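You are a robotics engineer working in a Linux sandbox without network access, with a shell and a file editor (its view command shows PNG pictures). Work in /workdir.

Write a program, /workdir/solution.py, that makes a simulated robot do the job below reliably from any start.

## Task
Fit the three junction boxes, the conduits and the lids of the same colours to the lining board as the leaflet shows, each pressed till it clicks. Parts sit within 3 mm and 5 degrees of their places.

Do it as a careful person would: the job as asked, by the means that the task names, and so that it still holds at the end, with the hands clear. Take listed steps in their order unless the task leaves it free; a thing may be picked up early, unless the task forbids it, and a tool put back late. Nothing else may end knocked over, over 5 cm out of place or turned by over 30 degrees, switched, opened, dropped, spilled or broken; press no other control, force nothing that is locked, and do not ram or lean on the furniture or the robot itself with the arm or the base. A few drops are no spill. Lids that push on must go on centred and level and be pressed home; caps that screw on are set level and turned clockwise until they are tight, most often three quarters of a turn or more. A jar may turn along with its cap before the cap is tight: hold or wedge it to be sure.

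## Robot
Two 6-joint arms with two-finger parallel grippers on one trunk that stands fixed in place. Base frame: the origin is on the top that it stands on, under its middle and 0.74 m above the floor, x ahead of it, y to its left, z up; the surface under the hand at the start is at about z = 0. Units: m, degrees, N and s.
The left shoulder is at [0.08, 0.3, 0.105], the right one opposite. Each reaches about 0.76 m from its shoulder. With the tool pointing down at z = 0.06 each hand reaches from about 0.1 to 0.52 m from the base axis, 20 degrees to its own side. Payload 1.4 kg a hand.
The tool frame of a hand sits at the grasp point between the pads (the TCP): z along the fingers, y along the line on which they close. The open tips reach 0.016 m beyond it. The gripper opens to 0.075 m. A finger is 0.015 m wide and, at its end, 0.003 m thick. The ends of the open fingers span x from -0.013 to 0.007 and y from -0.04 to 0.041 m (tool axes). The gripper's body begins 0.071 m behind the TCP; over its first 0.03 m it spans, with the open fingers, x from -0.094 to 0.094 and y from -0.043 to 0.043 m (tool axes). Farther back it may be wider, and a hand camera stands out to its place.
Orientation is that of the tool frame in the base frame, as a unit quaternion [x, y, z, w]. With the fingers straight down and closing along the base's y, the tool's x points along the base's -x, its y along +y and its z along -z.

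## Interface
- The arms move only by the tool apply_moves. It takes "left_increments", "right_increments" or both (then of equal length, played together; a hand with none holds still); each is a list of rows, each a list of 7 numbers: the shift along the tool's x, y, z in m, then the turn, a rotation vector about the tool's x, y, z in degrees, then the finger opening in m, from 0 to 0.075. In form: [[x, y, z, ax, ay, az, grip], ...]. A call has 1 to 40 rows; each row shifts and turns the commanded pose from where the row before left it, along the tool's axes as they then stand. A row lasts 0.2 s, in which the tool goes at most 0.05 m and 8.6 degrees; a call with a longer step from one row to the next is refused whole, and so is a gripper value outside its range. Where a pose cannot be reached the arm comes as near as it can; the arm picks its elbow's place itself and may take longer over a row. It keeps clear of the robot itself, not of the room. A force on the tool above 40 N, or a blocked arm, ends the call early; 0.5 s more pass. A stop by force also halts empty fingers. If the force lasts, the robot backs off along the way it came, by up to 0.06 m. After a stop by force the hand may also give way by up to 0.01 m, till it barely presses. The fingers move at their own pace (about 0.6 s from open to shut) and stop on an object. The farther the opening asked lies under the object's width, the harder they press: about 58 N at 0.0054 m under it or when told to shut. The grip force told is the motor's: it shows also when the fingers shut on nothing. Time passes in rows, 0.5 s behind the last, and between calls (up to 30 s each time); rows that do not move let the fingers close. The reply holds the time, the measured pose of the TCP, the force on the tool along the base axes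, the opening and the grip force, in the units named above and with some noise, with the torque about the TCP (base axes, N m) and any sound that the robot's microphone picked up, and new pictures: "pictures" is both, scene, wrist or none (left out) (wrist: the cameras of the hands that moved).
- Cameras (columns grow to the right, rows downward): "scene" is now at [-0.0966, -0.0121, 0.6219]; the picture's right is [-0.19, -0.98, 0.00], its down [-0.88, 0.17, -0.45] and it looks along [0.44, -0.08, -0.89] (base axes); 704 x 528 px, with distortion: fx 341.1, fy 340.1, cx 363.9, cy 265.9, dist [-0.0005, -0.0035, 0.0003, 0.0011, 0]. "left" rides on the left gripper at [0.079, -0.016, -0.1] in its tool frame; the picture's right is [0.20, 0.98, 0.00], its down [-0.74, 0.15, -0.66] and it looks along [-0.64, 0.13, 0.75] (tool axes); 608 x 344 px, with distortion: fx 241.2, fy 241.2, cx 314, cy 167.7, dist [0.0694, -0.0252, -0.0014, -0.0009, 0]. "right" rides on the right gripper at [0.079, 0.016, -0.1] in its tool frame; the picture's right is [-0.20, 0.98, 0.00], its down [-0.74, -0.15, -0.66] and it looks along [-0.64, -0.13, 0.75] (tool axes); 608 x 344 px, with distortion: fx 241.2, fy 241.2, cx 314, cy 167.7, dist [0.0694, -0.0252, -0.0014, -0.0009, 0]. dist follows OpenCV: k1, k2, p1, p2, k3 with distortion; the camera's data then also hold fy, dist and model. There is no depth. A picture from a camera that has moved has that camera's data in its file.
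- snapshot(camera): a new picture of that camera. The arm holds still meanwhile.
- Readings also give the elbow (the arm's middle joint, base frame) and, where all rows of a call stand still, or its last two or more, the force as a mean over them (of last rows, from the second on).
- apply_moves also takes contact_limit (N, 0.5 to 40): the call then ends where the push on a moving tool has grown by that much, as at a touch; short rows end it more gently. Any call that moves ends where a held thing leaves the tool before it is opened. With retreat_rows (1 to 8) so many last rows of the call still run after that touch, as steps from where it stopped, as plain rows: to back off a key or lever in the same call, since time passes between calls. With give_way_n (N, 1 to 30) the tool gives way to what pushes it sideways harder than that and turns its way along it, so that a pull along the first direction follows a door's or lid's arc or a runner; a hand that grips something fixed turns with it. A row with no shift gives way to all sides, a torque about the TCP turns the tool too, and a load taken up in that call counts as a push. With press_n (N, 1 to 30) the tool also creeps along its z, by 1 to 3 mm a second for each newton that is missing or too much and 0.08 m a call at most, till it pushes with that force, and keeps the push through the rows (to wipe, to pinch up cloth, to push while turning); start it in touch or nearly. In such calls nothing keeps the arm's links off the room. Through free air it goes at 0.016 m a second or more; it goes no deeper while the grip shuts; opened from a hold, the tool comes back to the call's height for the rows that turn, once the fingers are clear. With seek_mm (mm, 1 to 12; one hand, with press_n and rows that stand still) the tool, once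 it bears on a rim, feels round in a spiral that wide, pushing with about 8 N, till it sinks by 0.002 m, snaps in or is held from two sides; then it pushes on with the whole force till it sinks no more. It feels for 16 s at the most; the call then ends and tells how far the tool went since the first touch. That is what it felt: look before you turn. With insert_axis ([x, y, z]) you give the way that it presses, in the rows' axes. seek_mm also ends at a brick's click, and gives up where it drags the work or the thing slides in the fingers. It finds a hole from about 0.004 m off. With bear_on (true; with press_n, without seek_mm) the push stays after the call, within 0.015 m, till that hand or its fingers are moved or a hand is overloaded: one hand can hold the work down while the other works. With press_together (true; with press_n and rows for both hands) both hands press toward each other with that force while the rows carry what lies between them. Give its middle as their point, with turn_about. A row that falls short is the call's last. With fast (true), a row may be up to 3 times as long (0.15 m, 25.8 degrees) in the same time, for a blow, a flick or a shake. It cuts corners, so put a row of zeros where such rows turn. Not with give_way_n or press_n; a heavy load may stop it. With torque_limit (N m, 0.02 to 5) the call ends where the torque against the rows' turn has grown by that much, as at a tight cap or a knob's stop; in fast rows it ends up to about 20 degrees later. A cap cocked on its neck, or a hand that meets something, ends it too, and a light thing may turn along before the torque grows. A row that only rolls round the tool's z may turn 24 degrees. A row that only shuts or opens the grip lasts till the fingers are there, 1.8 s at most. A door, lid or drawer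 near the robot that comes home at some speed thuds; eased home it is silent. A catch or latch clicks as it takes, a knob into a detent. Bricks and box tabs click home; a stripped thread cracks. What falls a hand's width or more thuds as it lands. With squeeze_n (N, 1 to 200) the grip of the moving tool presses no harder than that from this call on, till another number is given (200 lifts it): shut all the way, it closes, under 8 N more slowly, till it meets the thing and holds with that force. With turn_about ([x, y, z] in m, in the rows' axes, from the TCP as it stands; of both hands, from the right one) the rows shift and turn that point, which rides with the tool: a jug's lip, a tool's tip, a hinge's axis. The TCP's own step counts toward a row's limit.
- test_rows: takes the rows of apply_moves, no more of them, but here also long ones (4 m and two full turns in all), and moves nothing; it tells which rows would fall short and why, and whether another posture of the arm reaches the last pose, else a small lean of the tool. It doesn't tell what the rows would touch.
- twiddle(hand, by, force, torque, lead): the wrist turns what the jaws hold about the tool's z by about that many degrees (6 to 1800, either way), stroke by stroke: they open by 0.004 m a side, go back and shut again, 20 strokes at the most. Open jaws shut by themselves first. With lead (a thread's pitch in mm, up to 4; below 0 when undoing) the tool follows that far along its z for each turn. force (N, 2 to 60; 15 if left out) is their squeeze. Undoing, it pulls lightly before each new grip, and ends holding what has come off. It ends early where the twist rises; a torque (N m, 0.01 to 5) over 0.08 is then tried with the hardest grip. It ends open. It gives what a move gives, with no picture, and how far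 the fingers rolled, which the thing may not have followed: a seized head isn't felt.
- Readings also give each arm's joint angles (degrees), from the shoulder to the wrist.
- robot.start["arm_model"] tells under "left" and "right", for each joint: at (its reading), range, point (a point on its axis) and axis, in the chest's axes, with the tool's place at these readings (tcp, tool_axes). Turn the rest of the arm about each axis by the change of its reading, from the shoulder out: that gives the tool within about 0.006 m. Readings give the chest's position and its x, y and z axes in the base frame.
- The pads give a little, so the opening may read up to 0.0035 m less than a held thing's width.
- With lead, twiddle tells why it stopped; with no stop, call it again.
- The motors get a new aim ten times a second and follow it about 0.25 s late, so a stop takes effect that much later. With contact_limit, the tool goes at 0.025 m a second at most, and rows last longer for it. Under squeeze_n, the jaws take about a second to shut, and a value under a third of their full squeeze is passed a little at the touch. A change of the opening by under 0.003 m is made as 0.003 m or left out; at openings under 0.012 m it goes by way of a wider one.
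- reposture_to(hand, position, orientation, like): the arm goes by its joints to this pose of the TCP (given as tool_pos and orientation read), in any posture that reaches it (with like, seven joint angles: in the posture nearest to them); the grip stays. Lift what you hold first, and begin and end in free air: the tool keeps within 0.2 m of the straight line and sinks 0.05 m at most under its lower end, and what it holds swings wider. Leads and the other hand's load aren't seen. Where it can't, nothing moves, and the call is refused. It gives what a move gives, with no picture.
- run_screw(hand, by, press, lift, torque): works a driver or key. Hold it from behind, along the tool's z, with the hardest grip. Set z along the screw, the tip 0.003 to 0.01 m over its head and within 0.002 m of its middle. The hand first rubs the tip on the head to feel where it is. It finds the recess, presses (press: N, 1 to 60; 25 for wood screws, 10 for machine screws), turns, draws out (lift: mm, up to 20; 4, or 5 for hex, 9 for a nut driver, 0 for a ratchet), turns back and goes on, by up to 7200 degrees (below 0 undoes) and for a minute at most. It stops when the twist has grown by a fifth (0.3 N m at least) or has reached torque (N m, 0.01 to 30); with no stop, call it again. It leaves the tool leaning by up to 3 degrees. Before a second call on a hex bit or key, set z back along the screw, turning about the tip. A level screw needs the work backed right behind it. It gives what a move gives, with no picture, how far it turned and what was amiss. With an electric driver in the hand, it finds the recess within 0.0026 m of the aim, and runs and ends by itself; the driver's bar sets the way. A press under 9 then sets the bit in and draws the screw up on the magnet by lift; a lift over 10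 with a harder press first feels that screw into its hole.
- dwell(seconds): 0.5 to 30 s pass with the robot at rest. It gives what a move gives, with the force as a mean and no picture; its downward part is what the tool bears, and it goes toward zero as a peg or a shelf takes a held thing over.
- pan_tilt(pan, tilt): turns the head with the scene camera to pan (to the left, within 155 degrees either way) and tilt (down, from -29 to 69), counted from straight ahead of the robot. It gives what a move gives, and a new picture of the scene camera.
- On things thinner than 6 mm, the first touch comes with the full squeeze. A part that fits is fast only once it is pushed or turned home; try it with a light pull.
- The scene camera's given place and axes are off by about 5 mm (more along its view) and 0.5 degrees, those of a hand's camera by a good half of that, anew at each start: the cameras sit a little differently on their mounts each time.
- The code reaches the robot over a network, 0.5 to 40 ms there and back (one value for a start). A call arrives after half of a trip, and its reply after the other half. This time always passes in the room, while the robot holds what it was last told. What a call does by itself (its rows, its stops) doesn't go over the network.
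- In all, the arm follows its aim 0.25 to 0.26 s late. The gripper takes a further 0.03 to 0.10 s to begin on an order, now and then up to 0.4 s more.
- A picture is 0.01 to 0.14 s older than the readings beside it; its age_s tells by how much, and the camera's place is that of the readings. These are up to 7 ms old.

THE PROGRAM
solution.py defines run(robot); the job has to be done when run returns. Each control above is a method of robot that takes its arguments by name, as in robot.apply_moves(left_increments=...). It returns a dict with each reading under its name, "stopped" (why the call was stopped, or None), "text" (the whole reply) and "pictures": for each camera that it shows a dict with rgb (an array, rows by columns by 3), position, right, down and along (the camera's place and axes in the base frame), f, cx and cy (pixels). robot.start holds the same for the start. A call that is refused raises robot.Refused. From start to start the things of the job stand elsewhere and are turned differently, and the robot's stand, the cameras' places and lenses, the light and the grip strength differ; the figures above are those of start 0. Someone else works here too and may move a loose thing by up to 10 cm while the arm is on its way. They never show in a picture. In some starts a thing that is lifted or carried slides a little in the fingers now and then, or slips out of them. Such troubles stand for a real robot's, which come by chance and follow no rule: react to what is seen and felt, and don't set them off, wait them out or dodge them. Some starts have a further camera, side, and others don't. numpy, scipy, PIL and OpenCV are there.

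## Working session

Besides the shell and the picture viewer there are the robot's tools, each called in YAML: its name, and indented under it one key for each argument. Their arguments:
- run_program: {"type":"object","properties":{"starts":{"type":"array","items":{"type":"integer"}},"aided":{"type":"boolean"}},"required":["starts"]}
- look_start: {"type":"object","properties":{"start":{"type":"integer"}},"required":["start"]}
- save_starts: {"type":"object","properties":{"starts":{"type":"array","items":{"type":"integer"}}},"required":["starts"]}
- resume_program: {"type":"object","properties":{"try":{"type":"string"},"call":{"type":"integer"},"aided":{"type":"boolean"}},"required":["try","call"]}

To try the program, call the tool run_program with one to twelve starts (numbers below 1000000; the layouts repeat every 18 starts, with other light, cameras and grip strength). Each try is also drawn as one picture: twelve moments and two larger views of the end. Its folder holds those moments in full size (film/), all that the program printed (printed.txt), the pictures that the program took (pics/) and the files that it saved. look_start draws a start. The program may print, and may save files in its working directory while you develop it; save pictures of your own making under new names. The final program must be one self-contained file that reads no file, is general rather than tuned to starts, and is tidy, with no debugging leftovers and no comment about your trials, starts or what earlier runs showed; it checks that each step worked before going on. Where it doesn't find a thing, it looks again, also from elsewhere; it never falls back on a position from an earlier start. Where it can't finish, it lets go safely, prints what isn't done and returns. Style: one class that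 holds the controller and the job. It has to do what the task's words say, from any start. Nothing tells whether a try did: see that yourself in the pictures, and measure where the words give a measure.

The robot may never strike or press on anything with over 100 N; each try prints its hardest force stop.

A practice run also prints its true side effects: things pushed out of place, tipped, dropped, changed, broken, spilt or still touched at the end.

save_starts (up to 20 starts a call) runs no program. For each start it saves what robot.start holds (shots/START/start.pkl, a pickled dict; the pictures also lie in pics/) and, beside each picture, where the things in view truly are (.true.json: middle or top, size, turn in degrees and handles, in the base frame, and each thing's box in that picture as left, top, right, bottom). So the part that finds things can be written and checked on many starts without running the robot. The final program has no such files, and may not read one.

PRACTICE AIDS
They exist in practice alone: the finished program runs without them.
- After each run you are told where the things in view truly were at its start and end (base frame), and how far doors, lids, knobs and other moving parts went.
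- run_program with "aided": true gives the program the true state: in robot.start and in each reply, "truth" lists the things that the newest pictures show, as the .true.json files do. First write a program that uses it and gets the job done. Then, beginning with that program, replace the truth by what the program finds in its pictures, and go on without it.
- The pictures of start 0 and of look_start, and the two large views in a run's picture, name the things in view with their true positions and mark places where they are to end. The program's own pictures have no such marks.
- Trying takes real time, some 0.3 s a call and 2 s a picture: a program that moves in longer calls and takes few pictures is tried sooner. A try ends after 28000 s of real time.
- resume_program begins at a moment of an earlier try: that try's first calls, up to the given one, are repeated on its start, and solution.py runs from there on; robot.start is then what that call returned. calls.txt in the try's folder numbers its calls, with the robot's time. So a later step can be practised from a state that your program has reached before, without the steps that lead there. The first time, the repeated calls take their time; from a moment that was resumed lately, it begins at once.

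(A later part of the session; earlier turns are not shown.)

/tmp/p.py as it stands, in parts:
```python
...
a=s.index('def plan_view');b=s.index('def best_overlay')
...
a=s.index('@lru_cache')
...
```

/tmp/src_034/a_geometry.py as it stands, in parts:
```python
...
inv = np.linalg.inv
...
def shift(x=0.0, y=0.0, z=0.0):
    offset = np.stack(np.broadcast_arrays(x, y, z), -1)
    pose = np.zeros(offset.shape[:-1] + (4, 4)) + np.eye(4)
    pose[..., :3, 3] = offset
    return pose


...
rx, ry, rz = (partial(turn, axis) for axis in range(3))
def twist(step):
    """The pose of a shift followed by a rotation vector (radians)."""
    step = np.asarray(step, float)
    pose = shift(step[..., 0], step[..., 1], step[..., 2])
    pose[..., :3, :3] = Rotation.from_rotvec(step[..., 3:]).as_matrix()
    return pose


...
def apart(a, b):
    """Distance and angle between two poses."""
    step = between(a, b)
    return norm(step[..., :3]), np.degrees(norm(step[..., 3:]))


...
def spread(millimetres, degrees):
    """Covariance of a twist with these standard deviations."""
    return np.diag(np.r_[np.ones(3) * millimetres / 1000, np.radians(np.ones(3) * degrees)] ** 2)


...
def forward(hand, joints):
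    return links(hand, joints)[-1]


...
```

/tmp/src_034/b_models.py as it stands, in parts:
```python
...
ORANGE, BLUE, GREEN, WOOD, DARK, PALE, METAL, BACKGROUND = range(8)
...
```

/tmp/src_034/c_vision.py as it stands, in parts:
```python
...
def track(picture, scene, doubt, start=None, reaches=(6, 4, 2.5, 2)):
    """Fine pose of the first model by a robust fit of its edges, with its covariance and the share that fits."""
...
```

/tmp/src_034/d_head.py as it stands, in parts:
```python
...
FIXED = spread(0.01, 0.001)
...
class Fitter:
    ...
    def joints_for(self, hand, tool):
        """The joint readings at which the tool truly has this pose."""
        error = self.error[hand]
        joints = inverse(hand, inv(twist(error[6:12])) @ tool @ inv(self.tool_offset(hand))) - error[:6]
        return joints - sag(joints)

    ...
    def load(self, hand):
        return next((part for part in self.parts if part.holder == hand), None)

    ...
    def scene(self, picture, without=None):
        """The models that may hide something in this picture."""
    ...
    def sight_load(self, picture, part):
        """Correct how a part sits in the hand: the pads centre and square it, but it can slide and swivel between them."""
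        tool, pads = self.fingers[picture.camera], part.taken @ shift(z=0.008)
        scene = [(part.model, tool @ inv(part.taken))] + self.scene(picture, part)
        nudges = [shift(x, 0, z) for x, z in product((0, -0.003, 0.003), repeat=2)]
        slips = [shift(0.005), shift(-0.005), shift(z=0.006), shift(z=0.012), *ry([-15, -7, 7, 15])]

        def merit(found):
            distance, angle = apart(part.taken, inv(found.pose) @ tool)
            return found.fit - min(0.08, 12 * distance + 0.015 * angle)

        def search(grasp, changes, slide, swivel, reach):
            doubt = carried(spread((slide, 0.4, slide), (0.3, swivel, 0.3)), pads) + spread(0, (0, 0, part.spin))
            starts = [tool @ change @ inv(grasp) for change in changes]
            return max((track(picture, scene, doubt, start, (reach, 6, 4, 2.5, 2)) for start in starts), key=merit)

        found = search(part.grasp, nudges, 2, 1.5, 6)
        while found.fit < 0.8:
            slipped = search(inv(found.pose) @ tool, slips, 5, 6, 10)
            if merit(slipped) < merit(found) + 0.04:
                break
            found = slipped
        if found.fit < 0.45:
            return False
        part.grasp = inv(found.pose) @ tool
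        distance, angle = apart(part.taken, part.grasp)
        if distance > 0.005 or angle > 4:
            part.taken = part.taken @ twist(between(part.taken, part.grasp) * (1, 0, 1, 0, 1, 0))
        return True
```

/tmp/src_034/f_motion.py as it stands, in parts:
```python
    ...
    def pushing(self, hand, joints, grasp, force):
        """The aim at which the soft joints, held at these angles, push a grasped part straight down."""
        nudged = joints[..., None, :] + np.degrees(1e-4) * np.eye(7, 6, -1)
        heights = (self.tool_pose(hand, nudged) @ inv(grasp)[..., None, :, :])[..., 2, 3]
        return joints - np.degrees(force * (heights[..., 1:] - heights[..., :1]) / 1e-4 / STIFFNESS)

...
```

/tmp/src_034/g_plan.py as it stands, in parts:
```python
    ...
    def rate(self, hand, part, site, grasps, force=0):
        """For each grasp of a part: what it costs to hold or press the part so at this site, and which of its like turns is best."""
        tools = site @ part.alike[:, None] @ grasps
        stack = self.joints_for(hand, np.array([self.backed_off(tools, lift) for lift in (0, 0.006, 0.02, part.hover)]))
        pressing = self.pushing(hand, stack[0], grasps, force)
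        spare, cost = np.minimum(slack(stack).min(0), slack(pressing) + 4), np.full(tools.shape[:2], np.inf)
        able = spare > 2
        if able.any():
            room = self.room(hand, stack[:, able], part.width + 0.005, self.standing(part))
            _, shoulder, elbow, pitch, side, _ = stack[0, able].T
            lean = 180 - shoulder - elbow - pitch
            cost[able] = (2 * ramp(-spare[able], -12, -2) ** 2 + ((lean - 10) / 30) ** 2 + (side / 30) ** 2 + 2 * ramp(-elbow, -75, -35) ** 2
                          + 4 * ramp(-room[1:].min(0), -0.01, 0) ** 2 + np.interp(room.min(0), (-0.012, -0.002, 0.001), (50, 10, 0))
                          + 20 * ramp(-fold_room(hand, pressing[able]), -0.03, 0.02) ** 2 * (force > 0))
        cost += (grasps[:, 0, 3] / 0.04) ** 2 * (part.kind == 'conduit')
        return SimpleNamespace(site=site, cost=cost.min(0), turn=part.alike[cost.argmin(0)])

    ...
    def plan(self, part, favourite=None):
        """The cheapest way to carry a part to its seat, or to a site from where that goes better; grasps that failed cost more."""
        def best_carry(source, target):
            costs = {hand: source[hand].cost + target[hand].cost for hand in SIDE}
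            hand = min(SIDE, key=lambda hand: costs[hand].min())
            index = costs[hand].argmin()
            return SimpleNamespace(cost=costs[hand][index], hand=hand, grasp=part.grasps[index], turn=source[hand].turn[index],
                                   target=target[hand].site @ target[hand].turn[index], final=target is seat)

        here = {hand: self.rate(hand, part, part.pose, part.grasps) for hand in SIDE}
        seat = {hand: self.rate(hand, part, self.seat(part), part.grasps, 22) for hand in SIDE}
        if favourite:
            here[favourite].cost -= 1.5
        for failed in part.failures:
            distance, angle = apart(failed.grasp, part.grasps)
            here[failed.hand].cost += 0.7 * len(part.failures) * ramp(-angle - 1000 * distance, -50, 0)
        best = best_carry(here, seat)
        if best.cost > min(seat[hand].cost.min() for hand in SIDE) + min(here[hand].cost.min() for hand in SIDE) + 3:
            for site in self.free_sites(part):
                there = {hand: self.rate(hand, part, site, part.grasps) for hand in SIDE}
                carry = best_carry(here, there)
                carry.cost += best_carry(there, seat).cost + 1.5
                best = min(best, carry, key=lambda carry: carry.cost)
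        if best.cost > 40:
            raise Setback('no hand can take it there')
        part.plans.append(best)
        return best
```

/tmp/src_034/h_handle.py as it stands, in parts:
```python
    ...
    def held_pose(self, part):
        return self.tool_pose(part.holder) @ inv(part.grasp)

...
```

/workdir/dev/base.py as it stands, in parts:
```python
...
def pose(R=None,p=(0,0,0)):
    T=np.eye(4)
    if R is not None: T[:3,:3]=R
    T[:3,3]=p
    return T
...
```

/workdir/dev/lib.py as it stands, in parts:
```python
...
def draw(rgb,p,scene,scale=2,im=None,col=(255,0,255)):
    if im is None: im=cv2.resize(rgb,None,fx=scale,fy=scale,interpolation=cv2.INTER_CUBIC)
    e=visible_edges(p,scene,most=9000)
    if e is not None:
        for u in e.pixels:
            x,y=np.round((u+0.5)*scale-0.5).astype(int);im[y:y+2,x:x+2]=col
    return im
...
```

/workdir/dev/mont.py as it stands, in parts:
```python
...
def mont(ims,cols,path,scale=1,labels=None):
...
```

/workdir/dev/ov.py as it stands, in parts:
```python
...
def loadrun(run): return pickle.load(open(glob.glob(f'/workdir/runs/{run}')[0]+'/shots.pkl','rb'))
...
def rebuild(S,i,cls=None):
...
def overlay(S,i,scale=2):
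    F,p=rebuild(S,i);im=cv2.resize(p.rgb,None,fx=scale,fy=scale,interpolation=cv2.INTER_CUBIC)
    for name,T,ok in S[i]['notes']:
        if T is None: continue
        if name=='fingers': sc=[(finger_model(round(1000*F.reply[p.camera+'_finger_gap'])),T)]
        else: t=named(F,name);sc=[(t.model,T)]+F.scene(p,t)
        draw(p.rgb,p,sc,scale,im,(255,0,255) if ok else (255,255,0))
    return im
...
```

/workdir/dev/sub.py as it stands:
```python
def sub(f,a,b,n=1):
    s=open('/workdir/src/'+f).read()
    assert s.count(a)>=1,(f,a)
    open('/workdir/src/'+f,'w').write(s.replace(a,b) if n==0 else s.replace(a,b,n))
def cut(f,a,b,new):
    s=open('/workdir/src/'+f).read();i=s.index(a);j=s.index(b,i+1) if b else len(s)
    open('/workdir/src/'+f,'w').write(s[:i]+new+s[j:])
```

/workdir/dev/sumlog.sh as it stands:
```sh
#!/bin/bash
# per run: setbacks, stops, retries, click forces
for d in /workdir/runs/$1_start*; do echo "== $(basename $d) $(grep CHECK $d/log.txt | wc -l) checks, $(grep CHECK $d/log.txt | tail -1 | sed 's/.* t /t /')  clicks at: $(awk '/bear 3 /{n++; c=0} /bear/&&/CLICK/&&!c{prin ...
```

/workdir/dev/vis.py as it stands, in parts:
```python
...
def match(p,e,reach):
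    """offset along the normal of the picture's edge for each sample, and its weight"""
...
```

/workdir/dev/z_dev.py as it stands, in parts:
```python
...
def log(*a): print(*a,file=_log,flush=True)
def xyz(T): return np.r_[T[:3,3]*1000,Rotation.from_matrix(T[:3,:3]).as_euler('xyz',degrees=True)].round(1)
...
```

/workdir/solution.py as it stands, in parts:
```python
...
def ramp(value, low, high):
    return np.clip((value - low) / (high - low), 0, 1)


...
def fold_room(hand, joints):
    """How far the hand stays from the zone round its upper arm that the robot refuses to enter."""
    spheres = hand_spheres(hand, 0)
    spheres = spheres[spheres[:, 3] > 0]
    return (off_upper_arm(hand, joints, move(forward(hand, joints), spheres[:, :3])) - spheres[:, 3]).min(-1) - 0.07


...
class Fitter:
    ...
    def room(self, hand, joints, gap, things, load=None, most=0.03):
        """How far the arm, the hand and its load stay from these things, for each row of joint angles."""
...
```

```bash
cd /workdir; dev/sumlog.sh 034; f() { grep -v "settle\|sight board" runs/$1/log.txt | sed 's/  */ /g' | cut -c1-150 | grep -B$3 -A$4 "SETBACK #$2"; echo; }; f 034_start57 285 10 24; f 034_start63 313 10 22;  f 034_start50 169 10 16
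```

```text
== 034_start43 9 checks, t 801.8 real 1446  clicks at: 20 25 20 4 4 12 12 12 16 
52:SETBACK #62 blue box it is not where it was seen
== 034_start50 9 checks, t 779.4 real 1393  clicks at: 25 20 20 4 8 4 12 12 12 
38: #45 apply_moves {} STOP stopped in row 6 (right hand): the arm was blocked
40: #46 apply_moves {} STOP stopped in row 12 (right hand): the arm was blocked
165:SETBACK #169 short conduit it sits badly in the hand
== 034_start54 9 checks, t 997.3 real 1722  clicks at: 25 25 25 12 12 4 16 12 12 
134:SETBACK #174 green box it is not where it was seen
== 034_start55 9 checks, t 661.5 real 1258  clicks at: 25 20 25 8 4 8 16 12 12 
225:SETBACK #227 orange lid it is not where it was seen
== 034_start56 9 checks, t 604.8 real 1195  clicks at: 20 20 20 4 12 12 16 12 12 
== 034_start57 9 checks, t 1008.8 real 1781  clicks at: 20 20 20 4 8 20 12 12 12 
100:SETBACK #111 green box it is not where it was seen
254:SETBACK #285 long conduit it is not seen in the hand
== 034_start58 9 checks, t 819.3 real 1477  clicks at: 20 20 20 8 4 3 12 12 12 
19:SETBACK #24 orange box it is not where it was seen
== 034_start59 9 checks, t 798.5 real 1408  clicks at: 25 20 20 12 4 4 12 16 12 
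== 034_start60 9 checks, t 671.6 real 1250  clicks at: 20 20 25 4 8 8 12 16 12 
== 034_start61 9 checks, t 845.2 real 1455  clicks at: 20 20 20 8 8 4 12 16 12 
== 034_start62 9 checks, t 678.0 real 1221  clicks at: 20 20 20 4 4 4 12 12 12 
== 034_start63 9 checks, t 900.9 real 1592  clicks at: 20 25 25 4 25 16 8 16 (2 tries) 12 
317:SETBACK #313 blue lid it is not seen in the hand
 pic60 #271 sight long conduit True fit 0.99 179 moved [ 4.1 -3.1 0.1 0. -0.3 -2.2] cam [-0.7 -0.7 0.5 -0.1 -0.1 -0.1]
 plan long conduit left final cost -1.4 q [ 32. 21. 102. 49. -2. -40.] -> [-44. 29. 79. 57. 2. -50.] 2.5s
 pic61 #273 sight long conduit True fit 0.94 151 moved [ 0. -0.5 -0. -0. -0.2 0.1] cam [-0.5 0.3 0.3 -0.1 -0. -0. ]
 pic62 #277 sight long conduit True fit 0.95 173 moved [ 0. -0.7 0. -0. -0.1 0.1] cam [-0.2 -0.1 0.1 -0. -0. -0. ]
 #278 glide True err [ 0.5 1. -0.6] 0.35 F [0.3, 0.7, 2.7]
 #278 reach True err [ 0.5 1. -0.6] F [0.3, 0.7, 2.7]
 #279 fingers 0 0.0185 53.8
 #280 glide True err [-0.5 -2. -2.2] 0.28 F [-1.4, 0.7, -2.7]
 pic63 load True fit 0.52 17 in tool [ 0. 0.1 -0.7 -0. -0.7 -0.1]
 pic64 load False fit 0.51 17 in tool [ 0. 0.1 -0.7 -0. -0.7 -0.1]
SETBACK #285 long conduit it is not seen in the hand
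 #286 glide True err [1.3 1.2 4.1] 0.60 F [-4.3, 5.0, -3.1]
 pic65 load True fit 0.66 17 in tool [ 0.2 -0. 0.7 -0. -0.5 -0. ]
 #292 glide True err [3.2 1.9 3.2] 0.44 F [2.6, 1.0, 6.9]
 #296 fingers 0.0288 0.0287 0.0
 #297 glide True err [ 0.8 0.6 -0.1] 0.26 F [-0.7, -0.3, -2.1]
 pic66 #298 sight long conduit True fit 0.94 157 moved [ 1.6 2.7 0. -0. -0. -0.1] cam [-0.2 -0.6 0.4 0. -0. -0. ]
 pic67 #310 sight rack True fit 0.72 783 moved [ 1.2 -0.1 0. 0. -0. 0. ] cam [ 0.1 -0. -0.2 -0.1 -0.1 -0.2]
 pic68 #310 sight orange lid True fit 0.89 127 moved [ 0. -1. 0. 0. -0. 3.7] cam [ 0. -0.4 0.1 -0. 0. 0. ]
 pic68 #310 sight blue lid True fit 0.94 127 moved [ 0.7 -1.5 0. 0. 0. -1.4] cam [ 0. -0.1 0. -0. -0. 0. ]
 pic68 #310 sight green lid True fit 0.88 136 moved [-1.5 -2.5 0. 0. -0. 0.7] cam [ 0. -0.1 0. -0. -0. 0. ]
 plan long conduit left final cost 0.7 q [ 30. 25. 97. 50. -2. -36.] -> [-46. 31. 76. 59. 3. -48.] 2.1s
 vantage [ 5. -4. 1. 28. 18. -3.]
 pic70 #313 sight long conduit True fit 1.00 140 moved [ 3.5 -1.6 0.1 0. -0.2 -2.2] cam [-0.3 -0.4 0.3 -0. -0. -0.1]
 plan long conduit left final cost -0.8 q [ 30. 24. 98. 50. -2. -38.] -> [-46. 31. 76. 59. 3. -48.] 2.0s
 pic71 #315 sight long conduit True fit 0.94 160 moved [ 0. -0.6 -0.1 0. -0.2 -0. ] cam [-0.3 0.2 -0.1 -0.1 -0. -0. ]
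 pic72 #318 sight long conduit True fit 0.93 163 moved [ 0. -0.6 0. -0. -0.1 0.2] cam [-0.1 -0.1 0.1 -0. -0. -0. ]
 #319 glide True err [0.3 0.4 1.4] 0.12 F [-0.5, 0.3, 1.4]
 #319 reach True err [0.3 0.4 1.4] F [-0.5, 0.3, 1.4]
 #320 fingers 0 0.0185 53.7
 #321 glide True err [ 0.2 -1.2 -0.5] 0.53 F [0.5, 0.2, -2.4]
 pic73 load True fit 0.70 25 in tool [-0.7 0. -3.9 -0. 1.7 -0. ]
 pic74 load True fit 0.63 25 in tool [ 0.3 0.1 0.7 0. -1.2 0. ]
 pic75 load True fit 0.60 25 in tool [ 0.4 0.1 1.1 0. -1.5 0. ]
 #330 glide True err [-0.4 0.8 0.6] 0.26 F [2.4, -2.3, 1.1]

 pic69 #304 sight green box True fit 0.82 313 moved [-0. 0.1 0. -0. 0. 0. ] cam [ 0. 0. -0. 0. -0. 0.]
 #306 glide True err [ 1. -0.4 4. ] 0.35 F [-0.1, 1.8, 7.8]
 #307 bear 3 True [ 2.2 0.1 7.7 -0.1 -1. -0.3] F [-2.0, -0.7, 5.7]
 #308 bear 4 True [ 2.4 0. 7.5 -0. -1.1 -0.2] F [1.1, 2.4, 10.1]
 #309 bear 8 True [ 2.6 -0.5 7. -0.2 -1.2 -0.1] F [-0.8, -0.2, 11.8]
 #310 glide True err [-0.3 -0.5 -0.5] 0.26 F [-2.8, -0.8, -2.5]
 pic70 load True fit 0.47 17 in tool [ 1.7 -0.2 0.7 -1.2 0.1 -3.2]
 pic70 #311 sight blue box True fit 0.88 302 moved [ 0. -0. 0. -0. 0.1 -0.1] cam [ 0. -0. 0. -0. -0. -0.]
 pic70 #311 sight green box True fit 0.86 307 moved [-0. -0.1 -0.1 0.1 0. -0. ] cam [ 0. 0. 0. -0. 0. -0.]
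 pic71 load False fit 0.46 17 in tool [ 1.7 -0.2 0.7 -1.2 0.1 -3.2]
SETBACK #313 blue lid it is not seen in the hand
 #314 glide True err [-0.3 -1.1 -0.1] 0.10 F [-2.2, -1.3, -2.2]
 pic72 load True fit 0.53 17 in tool [ 0.7 -0.4 -1.5 -2. -0. -5.8]
 #320 glide True err [ 0.1 -1. 8.5] 0.58 F [0.0, -2.0, 8.5]
 #324 fingers 0.0334 0.0336 0.1
 #325 glide True err [-0.1 -0.1 -0.9] 0.16 F [0.0, 0.3, -1.3]
 pic73 #326 sight blue lid True fit 0.71 175 moved [ 3.6 3.1 -0. -0. -0. 4.7] cam [-0. 0.5 -0.7 -0. 0. 0.1]
 pic74 #338 sight rack True fit 0.77 784 moved [ 3. 2.4 0. -0. -0. -0. ] cam [-0.1 -0.8 -0.1 0. 0. 0.2]
 pic76 #338 sight blue lid True fit 0.90 126 moved [ 2. -0.2 -0. 0. 0. 3.9] cam [ 0. -0.1 0. -0. 0. 0. ]
 pic75 #338 sight green lid False fit 0.00 0 moved [-0. -0. 0. 0. 0. -0.] cam [-0. -0. 0. -0. 0. -0.]
 plan blue lid left final cost 0.1 q [-75. 5. 121. 37. 3. 21.] -> [-63. 28. 74. 61. -1. 5.] 0.3s
 vantage [ 0. -4. -15. 18. -0. -0.]
 pic77 #341 sight blue lid True fit 0.80 136 moved [ 0.4 -1.1 -0. 0. 0. 1.4] cam [-0. 0.7 -0.7 -0.1 -0. -0. ]
 plan blue lid left final cost -1.4 q [-75. 5. 121. 37. 3. 22.] -> [-63. 28. 74. 61. -1. 5.] 0.4s
 pic78 #343 sight blue lid True fit 0.85 165 moved [ 0.4 -0.3 -0. 0. 0. -0.3] cam [-0. -0. -0.2 -0. -0. -0. ]
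 pic79 #346 sight blue lid True fit 0.85 164 moved [-0.6 -0.3 0. 0. 0. -0.2] cam [ 0.1 -0.1 0.1 -0. 0. 0. ]
 #347 glide True err [ 0.6 -1.2 -0.1] 0.48 F [0.4, 0.7, 1.3]
 #347 reach True err [ 0.6 -1.2 -0.1] F [0.4, 0.7, 1.3]
 #348 fingers 0 0.0147 52.3
 #349 glide True err [ 0.3 -0.5 -0.5] 0.22 F [-0.5, 0.9, -1.9]
 pic80 load True fit 0.74 17 in tool [-0.2 0.1 0.5 -0. 0.3 -0. ]
 pic80 #351 sight blue box True fit 0.80 299 moved [-0.1 -0.3 -0. 0. 0. 0. ] cam [ 0. 0. -0.1 0. -0. 0. ]
 pic80 #351 sight green box True fit 0.74 304 moved [ 0. -0.2 0.1 0. -0.1 0.1] cam [ 0.1 0.1 0. 0. -0. -0. ]

 pic37 #160 sight green box True fit 0.86 81 moved [ 0.2 0.2 0.1 -0.1 0.1 -0.1] cam [-0.1 0. 0. 0. -0. 0. ]
 pic38 load True fit 0.75 25 in tool [ 4.5 0.2 -5.5 0. -4.2 0. ]
 pic38 #164 sight blue box True fit 0.84 135 moved [-0.1 0.1 0.1 0. -0. 0. ] cam [ 0.1 -0.1 0.1 -0. -0. -0. ]
 pic38 #164 sight green box True fit 0.70 64 moved [ 0.1 0. 0.1 0. 0. -0. ] cam [-0. -0. 0. 0. -0. 0.]
 pic39 load True fit 0.76 17 in tool [ 0. 0.2 0. 0. -0.1 0. ]
 pic39 #166 sight blue box True fit 0.82 132 moved [0.1 0. 0. 0. 0. 0. ] cam [ 0. -0.1 0. -0. -0. 0. ]
 pic39 #166 sight green box True fit 0.49 68 moved [ 0. 0.1 -0. -0. -0. -0. ] cam [-0. -0. -0. 0. -0. 0.]
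 pic40 load True fit 0.76 17 in tool [ 0. 0.2 -0.1 0. -0.2 -0. ]
 pic40 #169 sight blue box True fit 0.74 142 moved [ 0. -0. 0. 0.1 0. -0. ] cam [ 0.1 -0. 0. -0. -0. -0. ]
 pic40 #169 sight green box True fit 0.54 65 moved [ 0. 0. 0. -0. 0. -0.] cam [-0. -0. 0. 0. 0. 0.]
SETBACK #169 short conduit it sits badly in the hand
 #170 glide True err [ 0.9 -0.2 1.7] 0.21 F [-4.2, 2.5, -2.6]
 pic41 load True fit 0.67 17 in tool [ 0.9 -0. 0.3 -0. -0.3 0. ]
 #176 glide True err [-1.2 -1. 11.6] 0.27 F [-1.4, 0.1, 12.3]
 #180 fingers 0.0326 0.0328 0.1
 #181 glide True err [0.2 0.7 2.2] 0.32 F [1.1, 0.0, -2.1]
 pic42 #182 sight short conduit True fit 0.57 117 moved [ 1.5 0.4 0. -0. 0. 1.3] cam [-0. -0.5 0.2 0. -0. 0. ]
 pic43 #194 sight rack True fit 0.55 748 moved [ 1.4 2.4 0. 0. -0. -1.9] cam [ 0.2 -0.1 0.3 0. 0. 0.1]
 pic44 #194 sight orange lid True fit 0.95 126 moved [ 1.9 -0.4 0. 0. 0. -1.9] cam [-0.1 -0.5 0.1 -0. 0. -0. ]
 pic45 #194 sight blue lid True fit 0.92 134 moved [ 1.1 -0.8 0. -0. 0. -1. ] cam [-0.1 -0.5 0.1 -0.1 0. -0. ]
 pic44 #194 sight green lid True fit 0.87 126 moved [ 1.6 -0.7 -0. 0. 0. 1. ] cam [-0. 0. -0.1 -0. 0. 0. ]
 plan short conduit left final cost 0.8 q [ 13. -4. 133. 44. -1. -20.] -> [-48. 28. 82. 57. 0. 46.] 3.3s
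 vantage [ -4. 14. -24. 29. 6. 4.]
 pic46 #197 sight short conduit True fit 0.75 67 moved [-7.7 -1.5 -0.1 -0. -0.1 3.9] cam [ 0.2 0. 0. -0. 0. 0. ]
 plan short conduit left final cost -0.7 q [ 14. -6. 135. 44. -0. -16.] -> [-48. 28. 82. 57. 0. 46.] 5.5s
 pic47 #199 sight short conduit True fit 0.78 116 moved [ 0. 1. 1.7 -0. -2. 1.4] cam [ 0. -3.2 -0.6 0.2 0. 0.1]
 pic48 #202 sight short conduit True fit 0.67 116 moved [ 0. -0.6 0.6 0. -0.6 -0.3] cam [ 0.2 -0.4 0.2 0. 0. 0. ]
```

```bash
cd /workdir; grep -v "settle\|sight board" runs/034_start63/log.txt | sed 's/  */ /g' | cut -c1-150 | grep -B20 "#306 glide" | grep -v "sight .* box"; cd dev; OMP_NUM_THREADS=1 python3 - <<'E'
from ov import *
A=loadrun('034_start63');B=loadrun('034_start57')
ims=[overlay(A,i,1.3) for i in (68,69,70,72)]+[overlay(B,i,1.3) for i in (63,64)]
mont(ims,2,'/workdir/view/a.png',1,[68,69,70,72,63,64])
for i in (67,68,69,70,72): print(i,[(t['centre'],t['size']) for t in A[i]['truth'] if t['name']=='box lid' and t['centre'][2]>0.02 and t['centre'][1]<0.1])
E
```

```text
 pic63 #283 sight blue lid True fit 0.82 141 moved [ 1.3 -0.3 -0. -0. 0. 1. ] cam [-0.1 0.7 -1.3 -0. 0. 0. ]
 plan blue lid right final cost -1.4 q [ -8. -10. 136. 45. 9. 39.] -> [ 45. 2. 107. 60. 4. 17.] 0.2s
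 pic64 #285 sight blue lid True fit 0.81 162 moved [-0.3 -0.2 0. 0. 0. -0.7] cam [ 0.1 -0.1 0. -0. 0. -0. ]
 pic65 #289 sight blue lid True fit 0.80 166 moved [ 0.7 0.1 -0. 0. 0. 0.3] cam [-0.1 -0.2 -0.1 -0. -0. -0. ]
 #290 glide True err [0.9 2.3 0.2] 0.30 F [0.2, -1.1, 2.1]
 #290 reach True err [0.9 2.3 0.2] F [0.2, -1.1, 2.1]
 #291 fingers 0 0.0145 52.2
 #292 glide True err [ 0.4 -0. -0.7] 0.25 F [0.3, 0.2, -2.6]
 pic66 load True fit 0.64 25 in tool [-3.3 -0.3 0.3 -2.3 1.8 -8. ]
 pic67 load True fit 0.50 17 in tool [ 0.3 -0.7 -1. -2.2 0.3 -7.1]
 pic68 load True fit 0.53 17 in tool [ 0.5 -0.4 -0.5 -1.9 -0.2 -5.9]
 pic69 load True fit 0.54 25 in tool [ 0.1 -0.5 -1.1 -2.2 1.6 -6.6]
 #306 glide True err [ 1. -0.4 4. ] 0.35 F [-0.1, 1.8, 7.8]
67 [([0.254, -0.079, 0.105], [0.056, 0.056, 0.028])]
68 [([0.255, -0.08, 0.102], [0.056, 0.056, 0.028])]
69 [([0.256, -0.08, 0.104], [0.056, 0.056, 0.028])]
70 [([0.255, -0.079, 0.105], [0.056, 0.056, 0.028])]
72 [([0.14, 0.004, 0.042], [0.056, 0.056, 0.028])]
```

View /workdir/view/a.png

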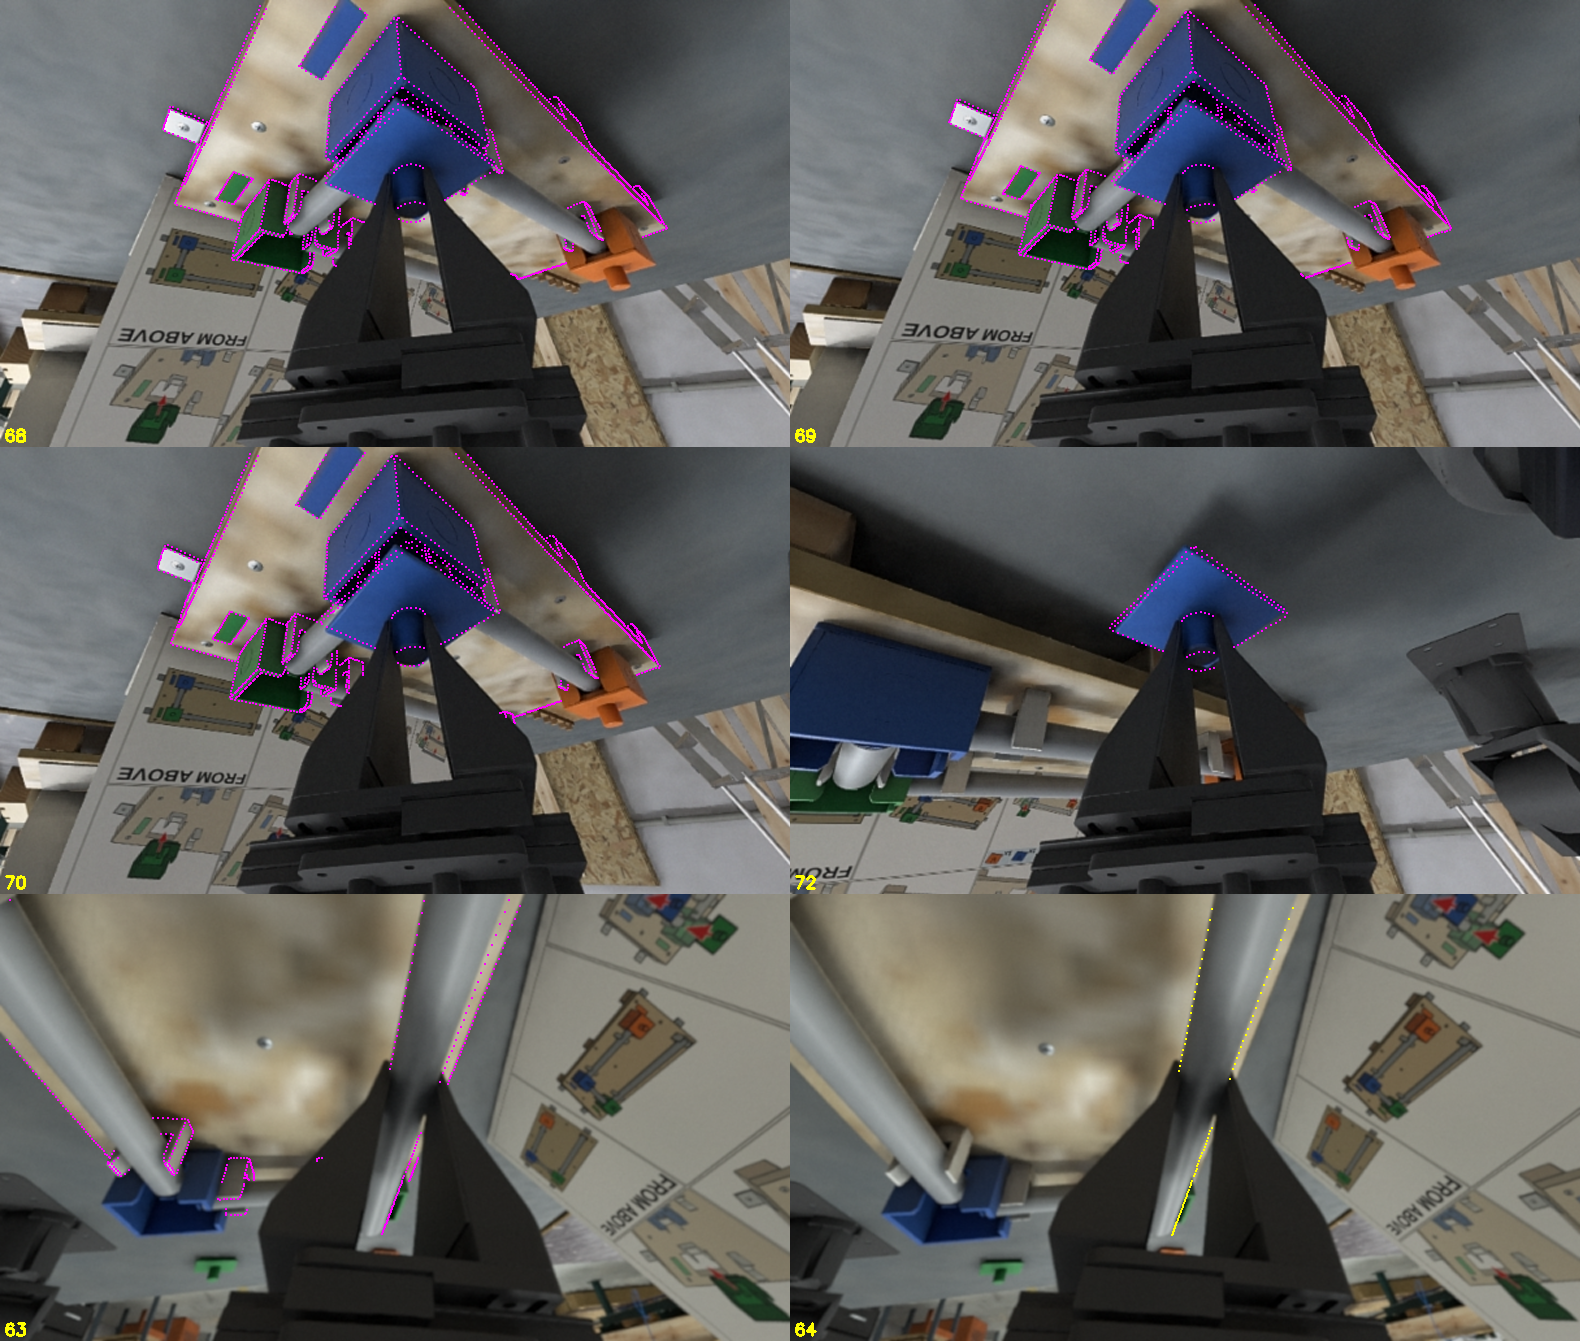

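```bash
cd /workdir/dev; python3 - <<'E'
from sub import *
cut('d_head.py',"        nudges = [shift(x, 0, z)","        def merit(",'''        nudges = [shift(x, 0, z) for x, z in product((0, -0.003, 0.003), repeat=2)]
        slips = [shift(0.005), shift(-0.005), shift(z=0.006), shift(z=0.012), *ry([-15, -7, 7, 15])]
        slips += list(inv(part.taken) @ rz(part.spin * np.array([-5, -2, 2, 5])) @ part.taken) * (part.spin > 0)

''')
sub('d_head.py',"        if found.fit < 0.45:\n","        if found.fit < (0.33 if part.material == PALE else 0.45):\n")
E
OMP_NUM_THREADS=1 python3 - <<'E'
from ov import *
A=loadrun('034_start63');ims=[]
for i in (66,68,70,72):
    F,p=rebuild(A,i);t=F.load(p.camera);g=t.taken;print(F.sight_load(p,t),xyz(g@inv(t.grasp)))
    sc=[(t.model,F.fingers[p.camera]@inv(t.grasp))]+F.scene(p,t);print(track(p,sc,FIXED,reaches=(2,)).fit)
    ims.append(draw(p.rgb,p,sc,4)[100:800,800:1700])
mont(ims,4,'/workdir/view/a.png',0.5,[66,68,70,72])
A=loadrun('034_start50')
for i in range(30,48):
    t=A[i]['state']['things']
    if t['short conduit']['pose'] is not None: print(i,A[i]['camera'],xyz(t['short conduit']['pose']),np.sqrt(t['short conduit']['doubt'].diagonal())*[1000,1000,1000,57,57,57],xyz(t['rack']['pose']))
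E
grep "sight short\|sight rack" ../runs/034_start50/log.txt | cut -c1-150
```

```text
True [ 1.4  2.2  0.5 -1.7  1.   8.2]
0.5801526717557252
True [-0.3 -0.5  0.3  0.1 -0.1  6.2]
0.5230769230769231
True [-0.7 -1.2 -1.2 -0.1  0.1  3.4]
0.45185185185185184
True [-0.5 -1.1  1.1 -0.1 -0.   6.1]
0.4744525547445255
30 right [270.7 357.2  10.    0.    0.   -3.8] [8.     6.     4.     0.0099 4.7829 5.7394] [359.5 439.6   0.    0.   -0.    1.1]
31 left [270.7 357.2  10.    0.    0.   -3.8] [8.     6.     4.     0.0099 4.7829 5.7394] [359.5 439.6   0.    0.   -0.    1.1]
32 left [270.7 357.2  10.    0.    0.   -3.8] [8.     6.     4.     0.0099 4.7829 5.7394] [359.5 439.6   0.    0.   -0.    1.1]
33 left [270.7 357.2  10.    0.    0.   -3.8] [8.     6.     4.     0.0099 4.7829 5.7394] [359.5 439.6   0.    0.   -0.    1.1]
34 left [270.7 357.2  10.    0.    0.   -3.8] [8.     6.     4.     0.0099 4.7829 5.7394] [359.5 439.6   0.    0.   -0.    1.1]
35 left [267.5 359.3   9.9  -0.   -0.8  -0.8] [0.3    4.     2.     0.0099 2.9845 2.9845] [359.5 439.6   0.    0.   -0.    1.1]
36 left [267.5 357.9  10.6  -0.   -0.7   0.4] [0.3    4.     2.     0.0099 2.9845 2.9845] [359.5 439.6   0.    0.   -0.    1.1]
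37 left [267.5 357.6  11.2  -0.   -1.2   0.2] [0.3    4.     2.     0.0099 2.9845 2.9845] [359.5 439.6   0.    0.   -0.    1.1]
38 left [267.5 357.6  11.2  -0.   -1.2   0.2] [0.3    4.     2.     0.0099 2.9845 2.9845] [359.5 439.6   0.    0.   -0.    1.1]
39 left [267.5 357.6  11.2  -0.   -1.2   0.2] [0.3    4.     2.     0.0099 2.9845 2.9845] [359.5 439.6   0.    0.   -0.    1.1]
40 left [267.5 357.6  11.2  -0.   -1.2   0.2] [0.3    4.     2.     0.0099 2.9845 2.9845] [359.5 439.6   0.    0.   -0.    1.1]
41 left [267.5 357.6  11.2  -0.   -1.2   0.2] [0.3    4.     2.     0.0099 2.9845 2.9845] [359.5 439.6   0.    0.   -0.    1.1]
42 left [267.5 357.6  11.2  -0.   -1.2   0.2] [8.     8.     0.3    0.0995 0.0995 7.9587] [359.5 439.6   0.    0.   -0.    1.1]
43 scene [269.  358.   11.3  -0.1  -1.2   1.4] [8.     8.     0.3    0.0995 0.0995 7.9587] [359.5 439.6   0.    0.   -0.    1.1]
44 scene [269.  358.   11.3  -0.1  -1.2   1.4] [8.     8.     0.3    0.0995 0.0995 7.9587] [359.5 439.6   0.    0.   -0.    1.1]
45 scene [269.  358.   11.3  -0.1  -1.2   1.4] [8.     8.     0.3    0.0995 0.0995 7.9587] [359.5 439.6   0.    0.   -0.    1.1]
46 left [273.6 357.2  10.    0.    0.   -4. ] [8.     6.     4.     0.0099 4.7829 5.7394] [359.3 438.5   0.    0.   -0.    1.1]
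47 left [265.8 356.3   9.9  -0.   -0.1  -0.1] [0.3    4.     2.     0.0099 2.9845 2.9845] [359.3 438.5   0.    0.   -0.    1.1]
  pic0 #15 sight rack True fit 0.54 747 moved [ 1.7  3.5  0.   0.  -0.  -1.9] cam [-0.5 -0.5  1.3  0.   0.1  0.2]
  pic34 #150 sight short conduit True fit 0.58 114 moved [-3.4  1.8 -0.1 -0.  -0.8  3. ] cam [-0.6  0.1 -0.1  0.  -0.   0. ]
  pic35 #152 sight short conduit True fit 0.63 98 moved [ 0.  -1.4  0.7  0.   0.1  1.2] cam [ 2.3 -3.5 -2.2  0.   0.   0.1]
  pic36 #155 sight short conduit True fit 0.57 117 moved [ 0.  -0.3  0.6  0.  -0.5 -0.2] cam [ 0.1 -0.4  0.5  0.   0.   0. ]
  pic42 #182 sight short conduit True fit 0.57 117 moved [ 1.5  0.4  0.  -0.   0.   1.3] cam [-0.  -0.5  0.2  0.  -0.   0. ]
  pic43 #194 sight rack True fit 0.55 748 moved [ 1.4  2.4  0.   0.  -0.  -1.9] cam [ 0.2 -0.1  0.3  0.   0.   0.1]
  pic46 #197 sight short conduit True fit 0.75 67 moved [-7.7 -1.5 -0.1 -0.  -0.1  3.9] cam [ 0.2  0.   0.  -0.   0.   0. ]
  pic47 #199 sight short conduit True fit 0.78 116 moved [ 0.   1.   1.7 -0.  -2.   1.4] cam [ 0.  -3.2 -0.6  0.2  0.   0.1]
  pic48 #202 sight short conduit True fit 0.67 116 moved [ 0.  -0.6  0.6  0.  -0.6 -0.3] cam [ 0.2 -0.4  0.2  0.   0.   0. ]
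  pic51 #221 sight short conduit True fit 0.77 97 moved [ 0.   0.   0.7 -0.   0.1 -0.1] cam [ 0. -0.  0. -0. -0.  0.]
```

View /workdir/view/a.png

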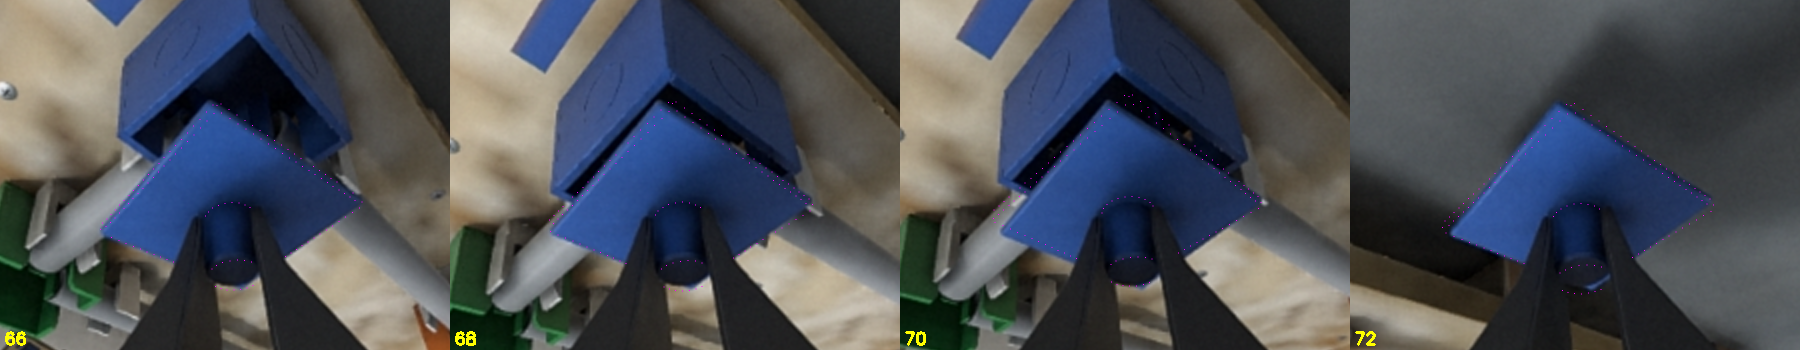

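```bash
cd /workdir/dev; OMP_NUM_THREADS=1 python3 - <<'E'
from ov import *
A=loadrun('034_start63');ims=[];rng=np.random.default_rng(0)
for i in (66,68,70,72):
    F,p=rebuild(A,i);t=F.load(p.camera)
    if i==66: g=t.taken
    T=F.fingers[p.camera]@inv(g);sc=[(t.model,T)]+F.scene(p,t);D=spread(6,12)
    fits=sorted((track(p,sc,D,T@twist(rng.multivariate_normal(np.zeros(6),spread(3,7))),(10,6,4,2.5,2)) for _ in range(80)),key=lambda f:-f.fit)
    for f in fits[:3]: print(i,round(f.fit,2),'part frame',xyz(inv(T)@f.pose),'tool',xyz(inv(F.fingers[p.camera])@f.pose@g))
    ims.append(draw(p.rgb,p,[(t.model,fits[0].pose)]+sc[1:],4)[100:800,800:1700])
print(xyz(g))
mont(ims,4,'/workdir/view/a.png',0.5,[66,68,70,72])
E
```

```text
66 0.72 part frame [ 1.9  2.6 -0.1 -0.5  0.3  9.8] tool [-3.3 -0.6  1.1 -2.7  0.4 -9.5]
66 0.72 part frame [ 1.9  2.6 -0.1 -0.5  0.3  9.9] tool [-3.3 -0.6  1.1 -2.8  0.4 -9.5]
66 0.72 part frame [ 1.9  2.6 -0.1 -0.6  0.3  9.8] tool [-3.3 -0.6  1.1 -2.7  0.4 -9.4]
68 0.64 part frame [ 1.7  2.1  0.2  0.1  0.3 10.3] tool [-2.7 -0.9  0.6 -3.1 -0.1 -9.8]
68 0.64 part frame [ 1.7  2.   0.2  0.1  0.3 10.3] tool [-2.7 -0.9  0.5 -3.1 -0.1 -9.8]
68 0.64 part frame [ 0.5 -1.   2.1  1.  -0.   8.1] tool [ 0.3 -1.5 -2.3 -2.7 -1.  -7.6]
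70 0.67 part frame [ 2.1  2.8 -0.4 -1.  -0.1  9.6] tool [-3.6 -0.4  1.4 -2.1  0.6 -9.4]
70 0.64 part frame [ 2.1  2.4 -0.2  0.  -0.1 10.6] tool [ -2.9  -0.9   1.1  -2.8  -0.4 -10.2]
70 0.63 part frame [ 2.1  2.4 -0.3  0.1 -0.1 10.6] tool [ -2.9  -0.9   1.1  -2.8  -0.4 -10.2]
72 0.85 part frame [ 2.3  2.9 -0.2 -0.5 -0.7 10.3] tool [ -3.5  -0.5   1.2  -2.1  -0.2 -10.1]
72 0.84 part frame [ 2.3  2.9 -0.2 -0.3 -0.7 10.5] tool [ -3.4  -0.6   1.2  -2.2  -0.4 -10.3]
72 0.84 part frame [ 2.3  2.9 -0.2 -0.2 -0.7 10.5] tool [ -3.4  -0.6   1.2  -2.2  -0.4 -10.3]
[  -0.9   -1.6   22.  -180.    16.  -120. ]
```

```bash
cd /workdir/dev; python3 - <<'E'
from sub import *
sub('d_head.py',"""        slips += list(inv(part.taken) @ rz(part.spin * np.array([-5, -2, 2, 5])) @ part.taken) * (part.spin > 0)
""","""        slips += [shift(x) @ inv(part.taken) @ rz(k * part.spin) @ part.taken
                  for x, k in product((-0.003, 0, 0.003), (-4, -2, 2, 4)) if part.spin]
""")
E
OMP_NUM_THREADS=1 python3 - <<'E'
from ov import *
import re
A=loadrun('034_start63')
for i in (66,68,70,72):
    F,p=rebuild(A,i);t=F.load(p.camera)
    if i==66: g=t.taken
    print(F.sight_load(p,t),xyz(g@inv(t.grasp)))
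R=[]
for d in sorted(glob.glob('/workdir/runs/034_*')+glob.glob('/workdir/runs/030_*')):
    run=os.path.basename(d);S=loadrun(run);done=True;stop=0
    for l in open(d+'/log.txt'):
        m=re.match(r'\s+pic(\d+) load',l)
        if m: pic=int(m.group(1));done=False;stop=0
        stop+='STOP' in l
        m=re.search(r'bear (\d+) \w+ CLICK',l)
        if m and not done:
            done=True;F,p=rebuild(S,pic);t=F.load(p.camera);h=p.camera
            seat=min(F.seat(t)@t.alike,key=lambda A:apart(A,F.held_pose(t))[1]);q=F.joints_for(h,seat@t.grasp);f=int(m.group(1))
            a=F.pushing(h,q,t.grasp,f);d_,an=apart(forward(h,q),forward(h,a));R.append((round(1000*d_),round(an),f,stop,run,t.name,q.round(),(a-q).round(1)))
for r in sorted(R,key=lambda r:-r[0])[:10]: print(*r)
E
```

```text
True [ 1.4  2.2  0.5 -1.7  1.   8.2]
True [ 0.5  0.9  1.7 -1.9  1.3  6.2]
True [-0.8 -1.3  1.5 -3.5  2.3  3.3]
True [-0.5 -1.   3.8 -3.4  2.4  6.1]
178 34 25 2 034_start50 orange box [65. 41. 71. 32. 18. 22.] [ 0.2  9.7  6.6 17.2 -4.1  0.1]
144 26 20 1 030_start50 orange box [65. 42. 68. 34. 18. 22.] [ 0.1  7.8  5.2 13.2 -3.   0. ]
127 23 25 0 030_start45 green box [-54.  39.  68.  50.  24.  52.] [-0.1  8.5  5.6  8.4 -6.2 -0. ]
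127 24 25 0 034_start63 green box [-54.  39.  69.  50.  24.  52.] [-0.1  8.6  5.6  8.7 -6.4 -0.1]
118 23 20 0 034_start63 orange box [63. 36. 74. 43. 15. 25.] [ 0.1  7.2  5.  10.9 -3.1  0. ]
115 22 20 0 030_start45 orange box [64. 38. 70. 45. 14. 25.] [ 0.1  7.2  4.8  9.9 -2.6  0. ]
105 24 25 0 034_start63 blue box [ 63.  -8. 135.  31. -42. -51.] [ 0.1  4.9  5.5 11.  11.7 -0.1]
103 20 20 0 034_start43 green box [ 53.  37.  71.  52. -25. -55.] [0.1 6.8 4.6 7.6 5.3 0.1]
102 19 20 0 030_start43 green box [ 52.  38.  70.  52. -25. -54.] [0.1 6.9 4.5 7.3 4.8 0.1]
101 20 25 0 030_start52 green box [ 38.  14. 103.  37. -16. -39.] [0.  6.5 5.4 7.9 3.  0.1]
```

```bash
cd /workdir/dev; python3 - <<'E'
from sub import *
sub('d_head.py',"""        slips += [shift(x) @ inv(part.taken) @ rz(k * part.spin) @ part.taken
                  for x, k in product((-0.003, 0, 0.003), (-4, -2, 2, 4)) if part.spin]
""","")
cut('g_plan.py',"            cost[able] = (2 * ramp(","        cost += (grasps",'''            posture = 2 * ramp(-spare[able], -12, -2) ** 2 + ((lean - 10) / 30) ** 2 + (side / 30) ** 2 + 2 * ramp(-elbow, -75, -35) ** 2
            crowding = 4 * ramp(-room[1:].min(0), -0.01, 0) ** 2 + np.interp(room.min(0), (-0.012, -0.002, 0.001), (50, 10, 0))
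            strain = 4 * ramp(abs(pressing - stack[0])[able].max(1), 9, 14) ** 2 + 20 * ramp(-fold_room(hand, pressing[able]), -0.03, 0.02) ** 2
            cost[able] = posture + crowding + strain * (force > 0)
''')
sub('g_plan.py',"part.grasps, 22) for hand","part.grasps, 22 if part.kind == 'box' else 16) for hand")
E
cat t20.py | head -40; cd ..; ./mkfinal; awk '{ if (length($0)>135) n++; if (length($0)>m) m=length($0)} END {print n, m, NR}' solution.py; python3 -m pyflakes solution.py 2>&1 | head
```

```text
from t13 import *
def world(n):
    F=Fitter(Fake(n));W=pickle.load(open(f'/tmp/world{n}.pkl','rb'))
    for t in [F.board,F.rack,F.leaflet]+F.parts:
        if t.name in W: t.pose,t.doubt=W[t.name]
    return F
def desc(F,part,c):
    o=''
    for T in (part.pose@c.turn,c.target):
        q=F.joints_for(c.hand,T@c.grasp);r=F.room(c.hand,F.joints_for(c.hand,np.array([F.backed_off(T@c.grasp,l) for l in(0,.006,.02,part.hover)])),part.width+0.005,F.standing(part))
        o+=' l%.0f s%.0f r%.0f'%(180-q[1:4].sum(),q[4],r[1:].min()*1000)
    return '%s%s %.1f%s%s'%(c.hand[0],'' if c.final else '*',c.cost,o,' x%.0f'%(c.grasp[0,3]*1000) if part.kind=='conduit' else '')
if __name__=='__main__':
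  for n in eval(sys.argv[1]):
    F=world(n);out=[];t0=time.time()
    for part in F.parts:
        if part.pose is None: continue
        for k in range(4):
            try: c=F.plan(part)
            except Setback as e: out.append(part.name+' FAIL');break
            if not c.final or c.cost>4 or k: out.append(part.name+' '+desc(F,part,c))
            part.pose=c.target
            if c.final: break
        part.pose=F.seat(part)
    print(n%18,'y%.2f'%F.board.pose[1,3],'%.0fs'%(time.time()-t0),' | '.join(out),flush=True)
9 147 1450
python3.13: No module named pyflakes
```

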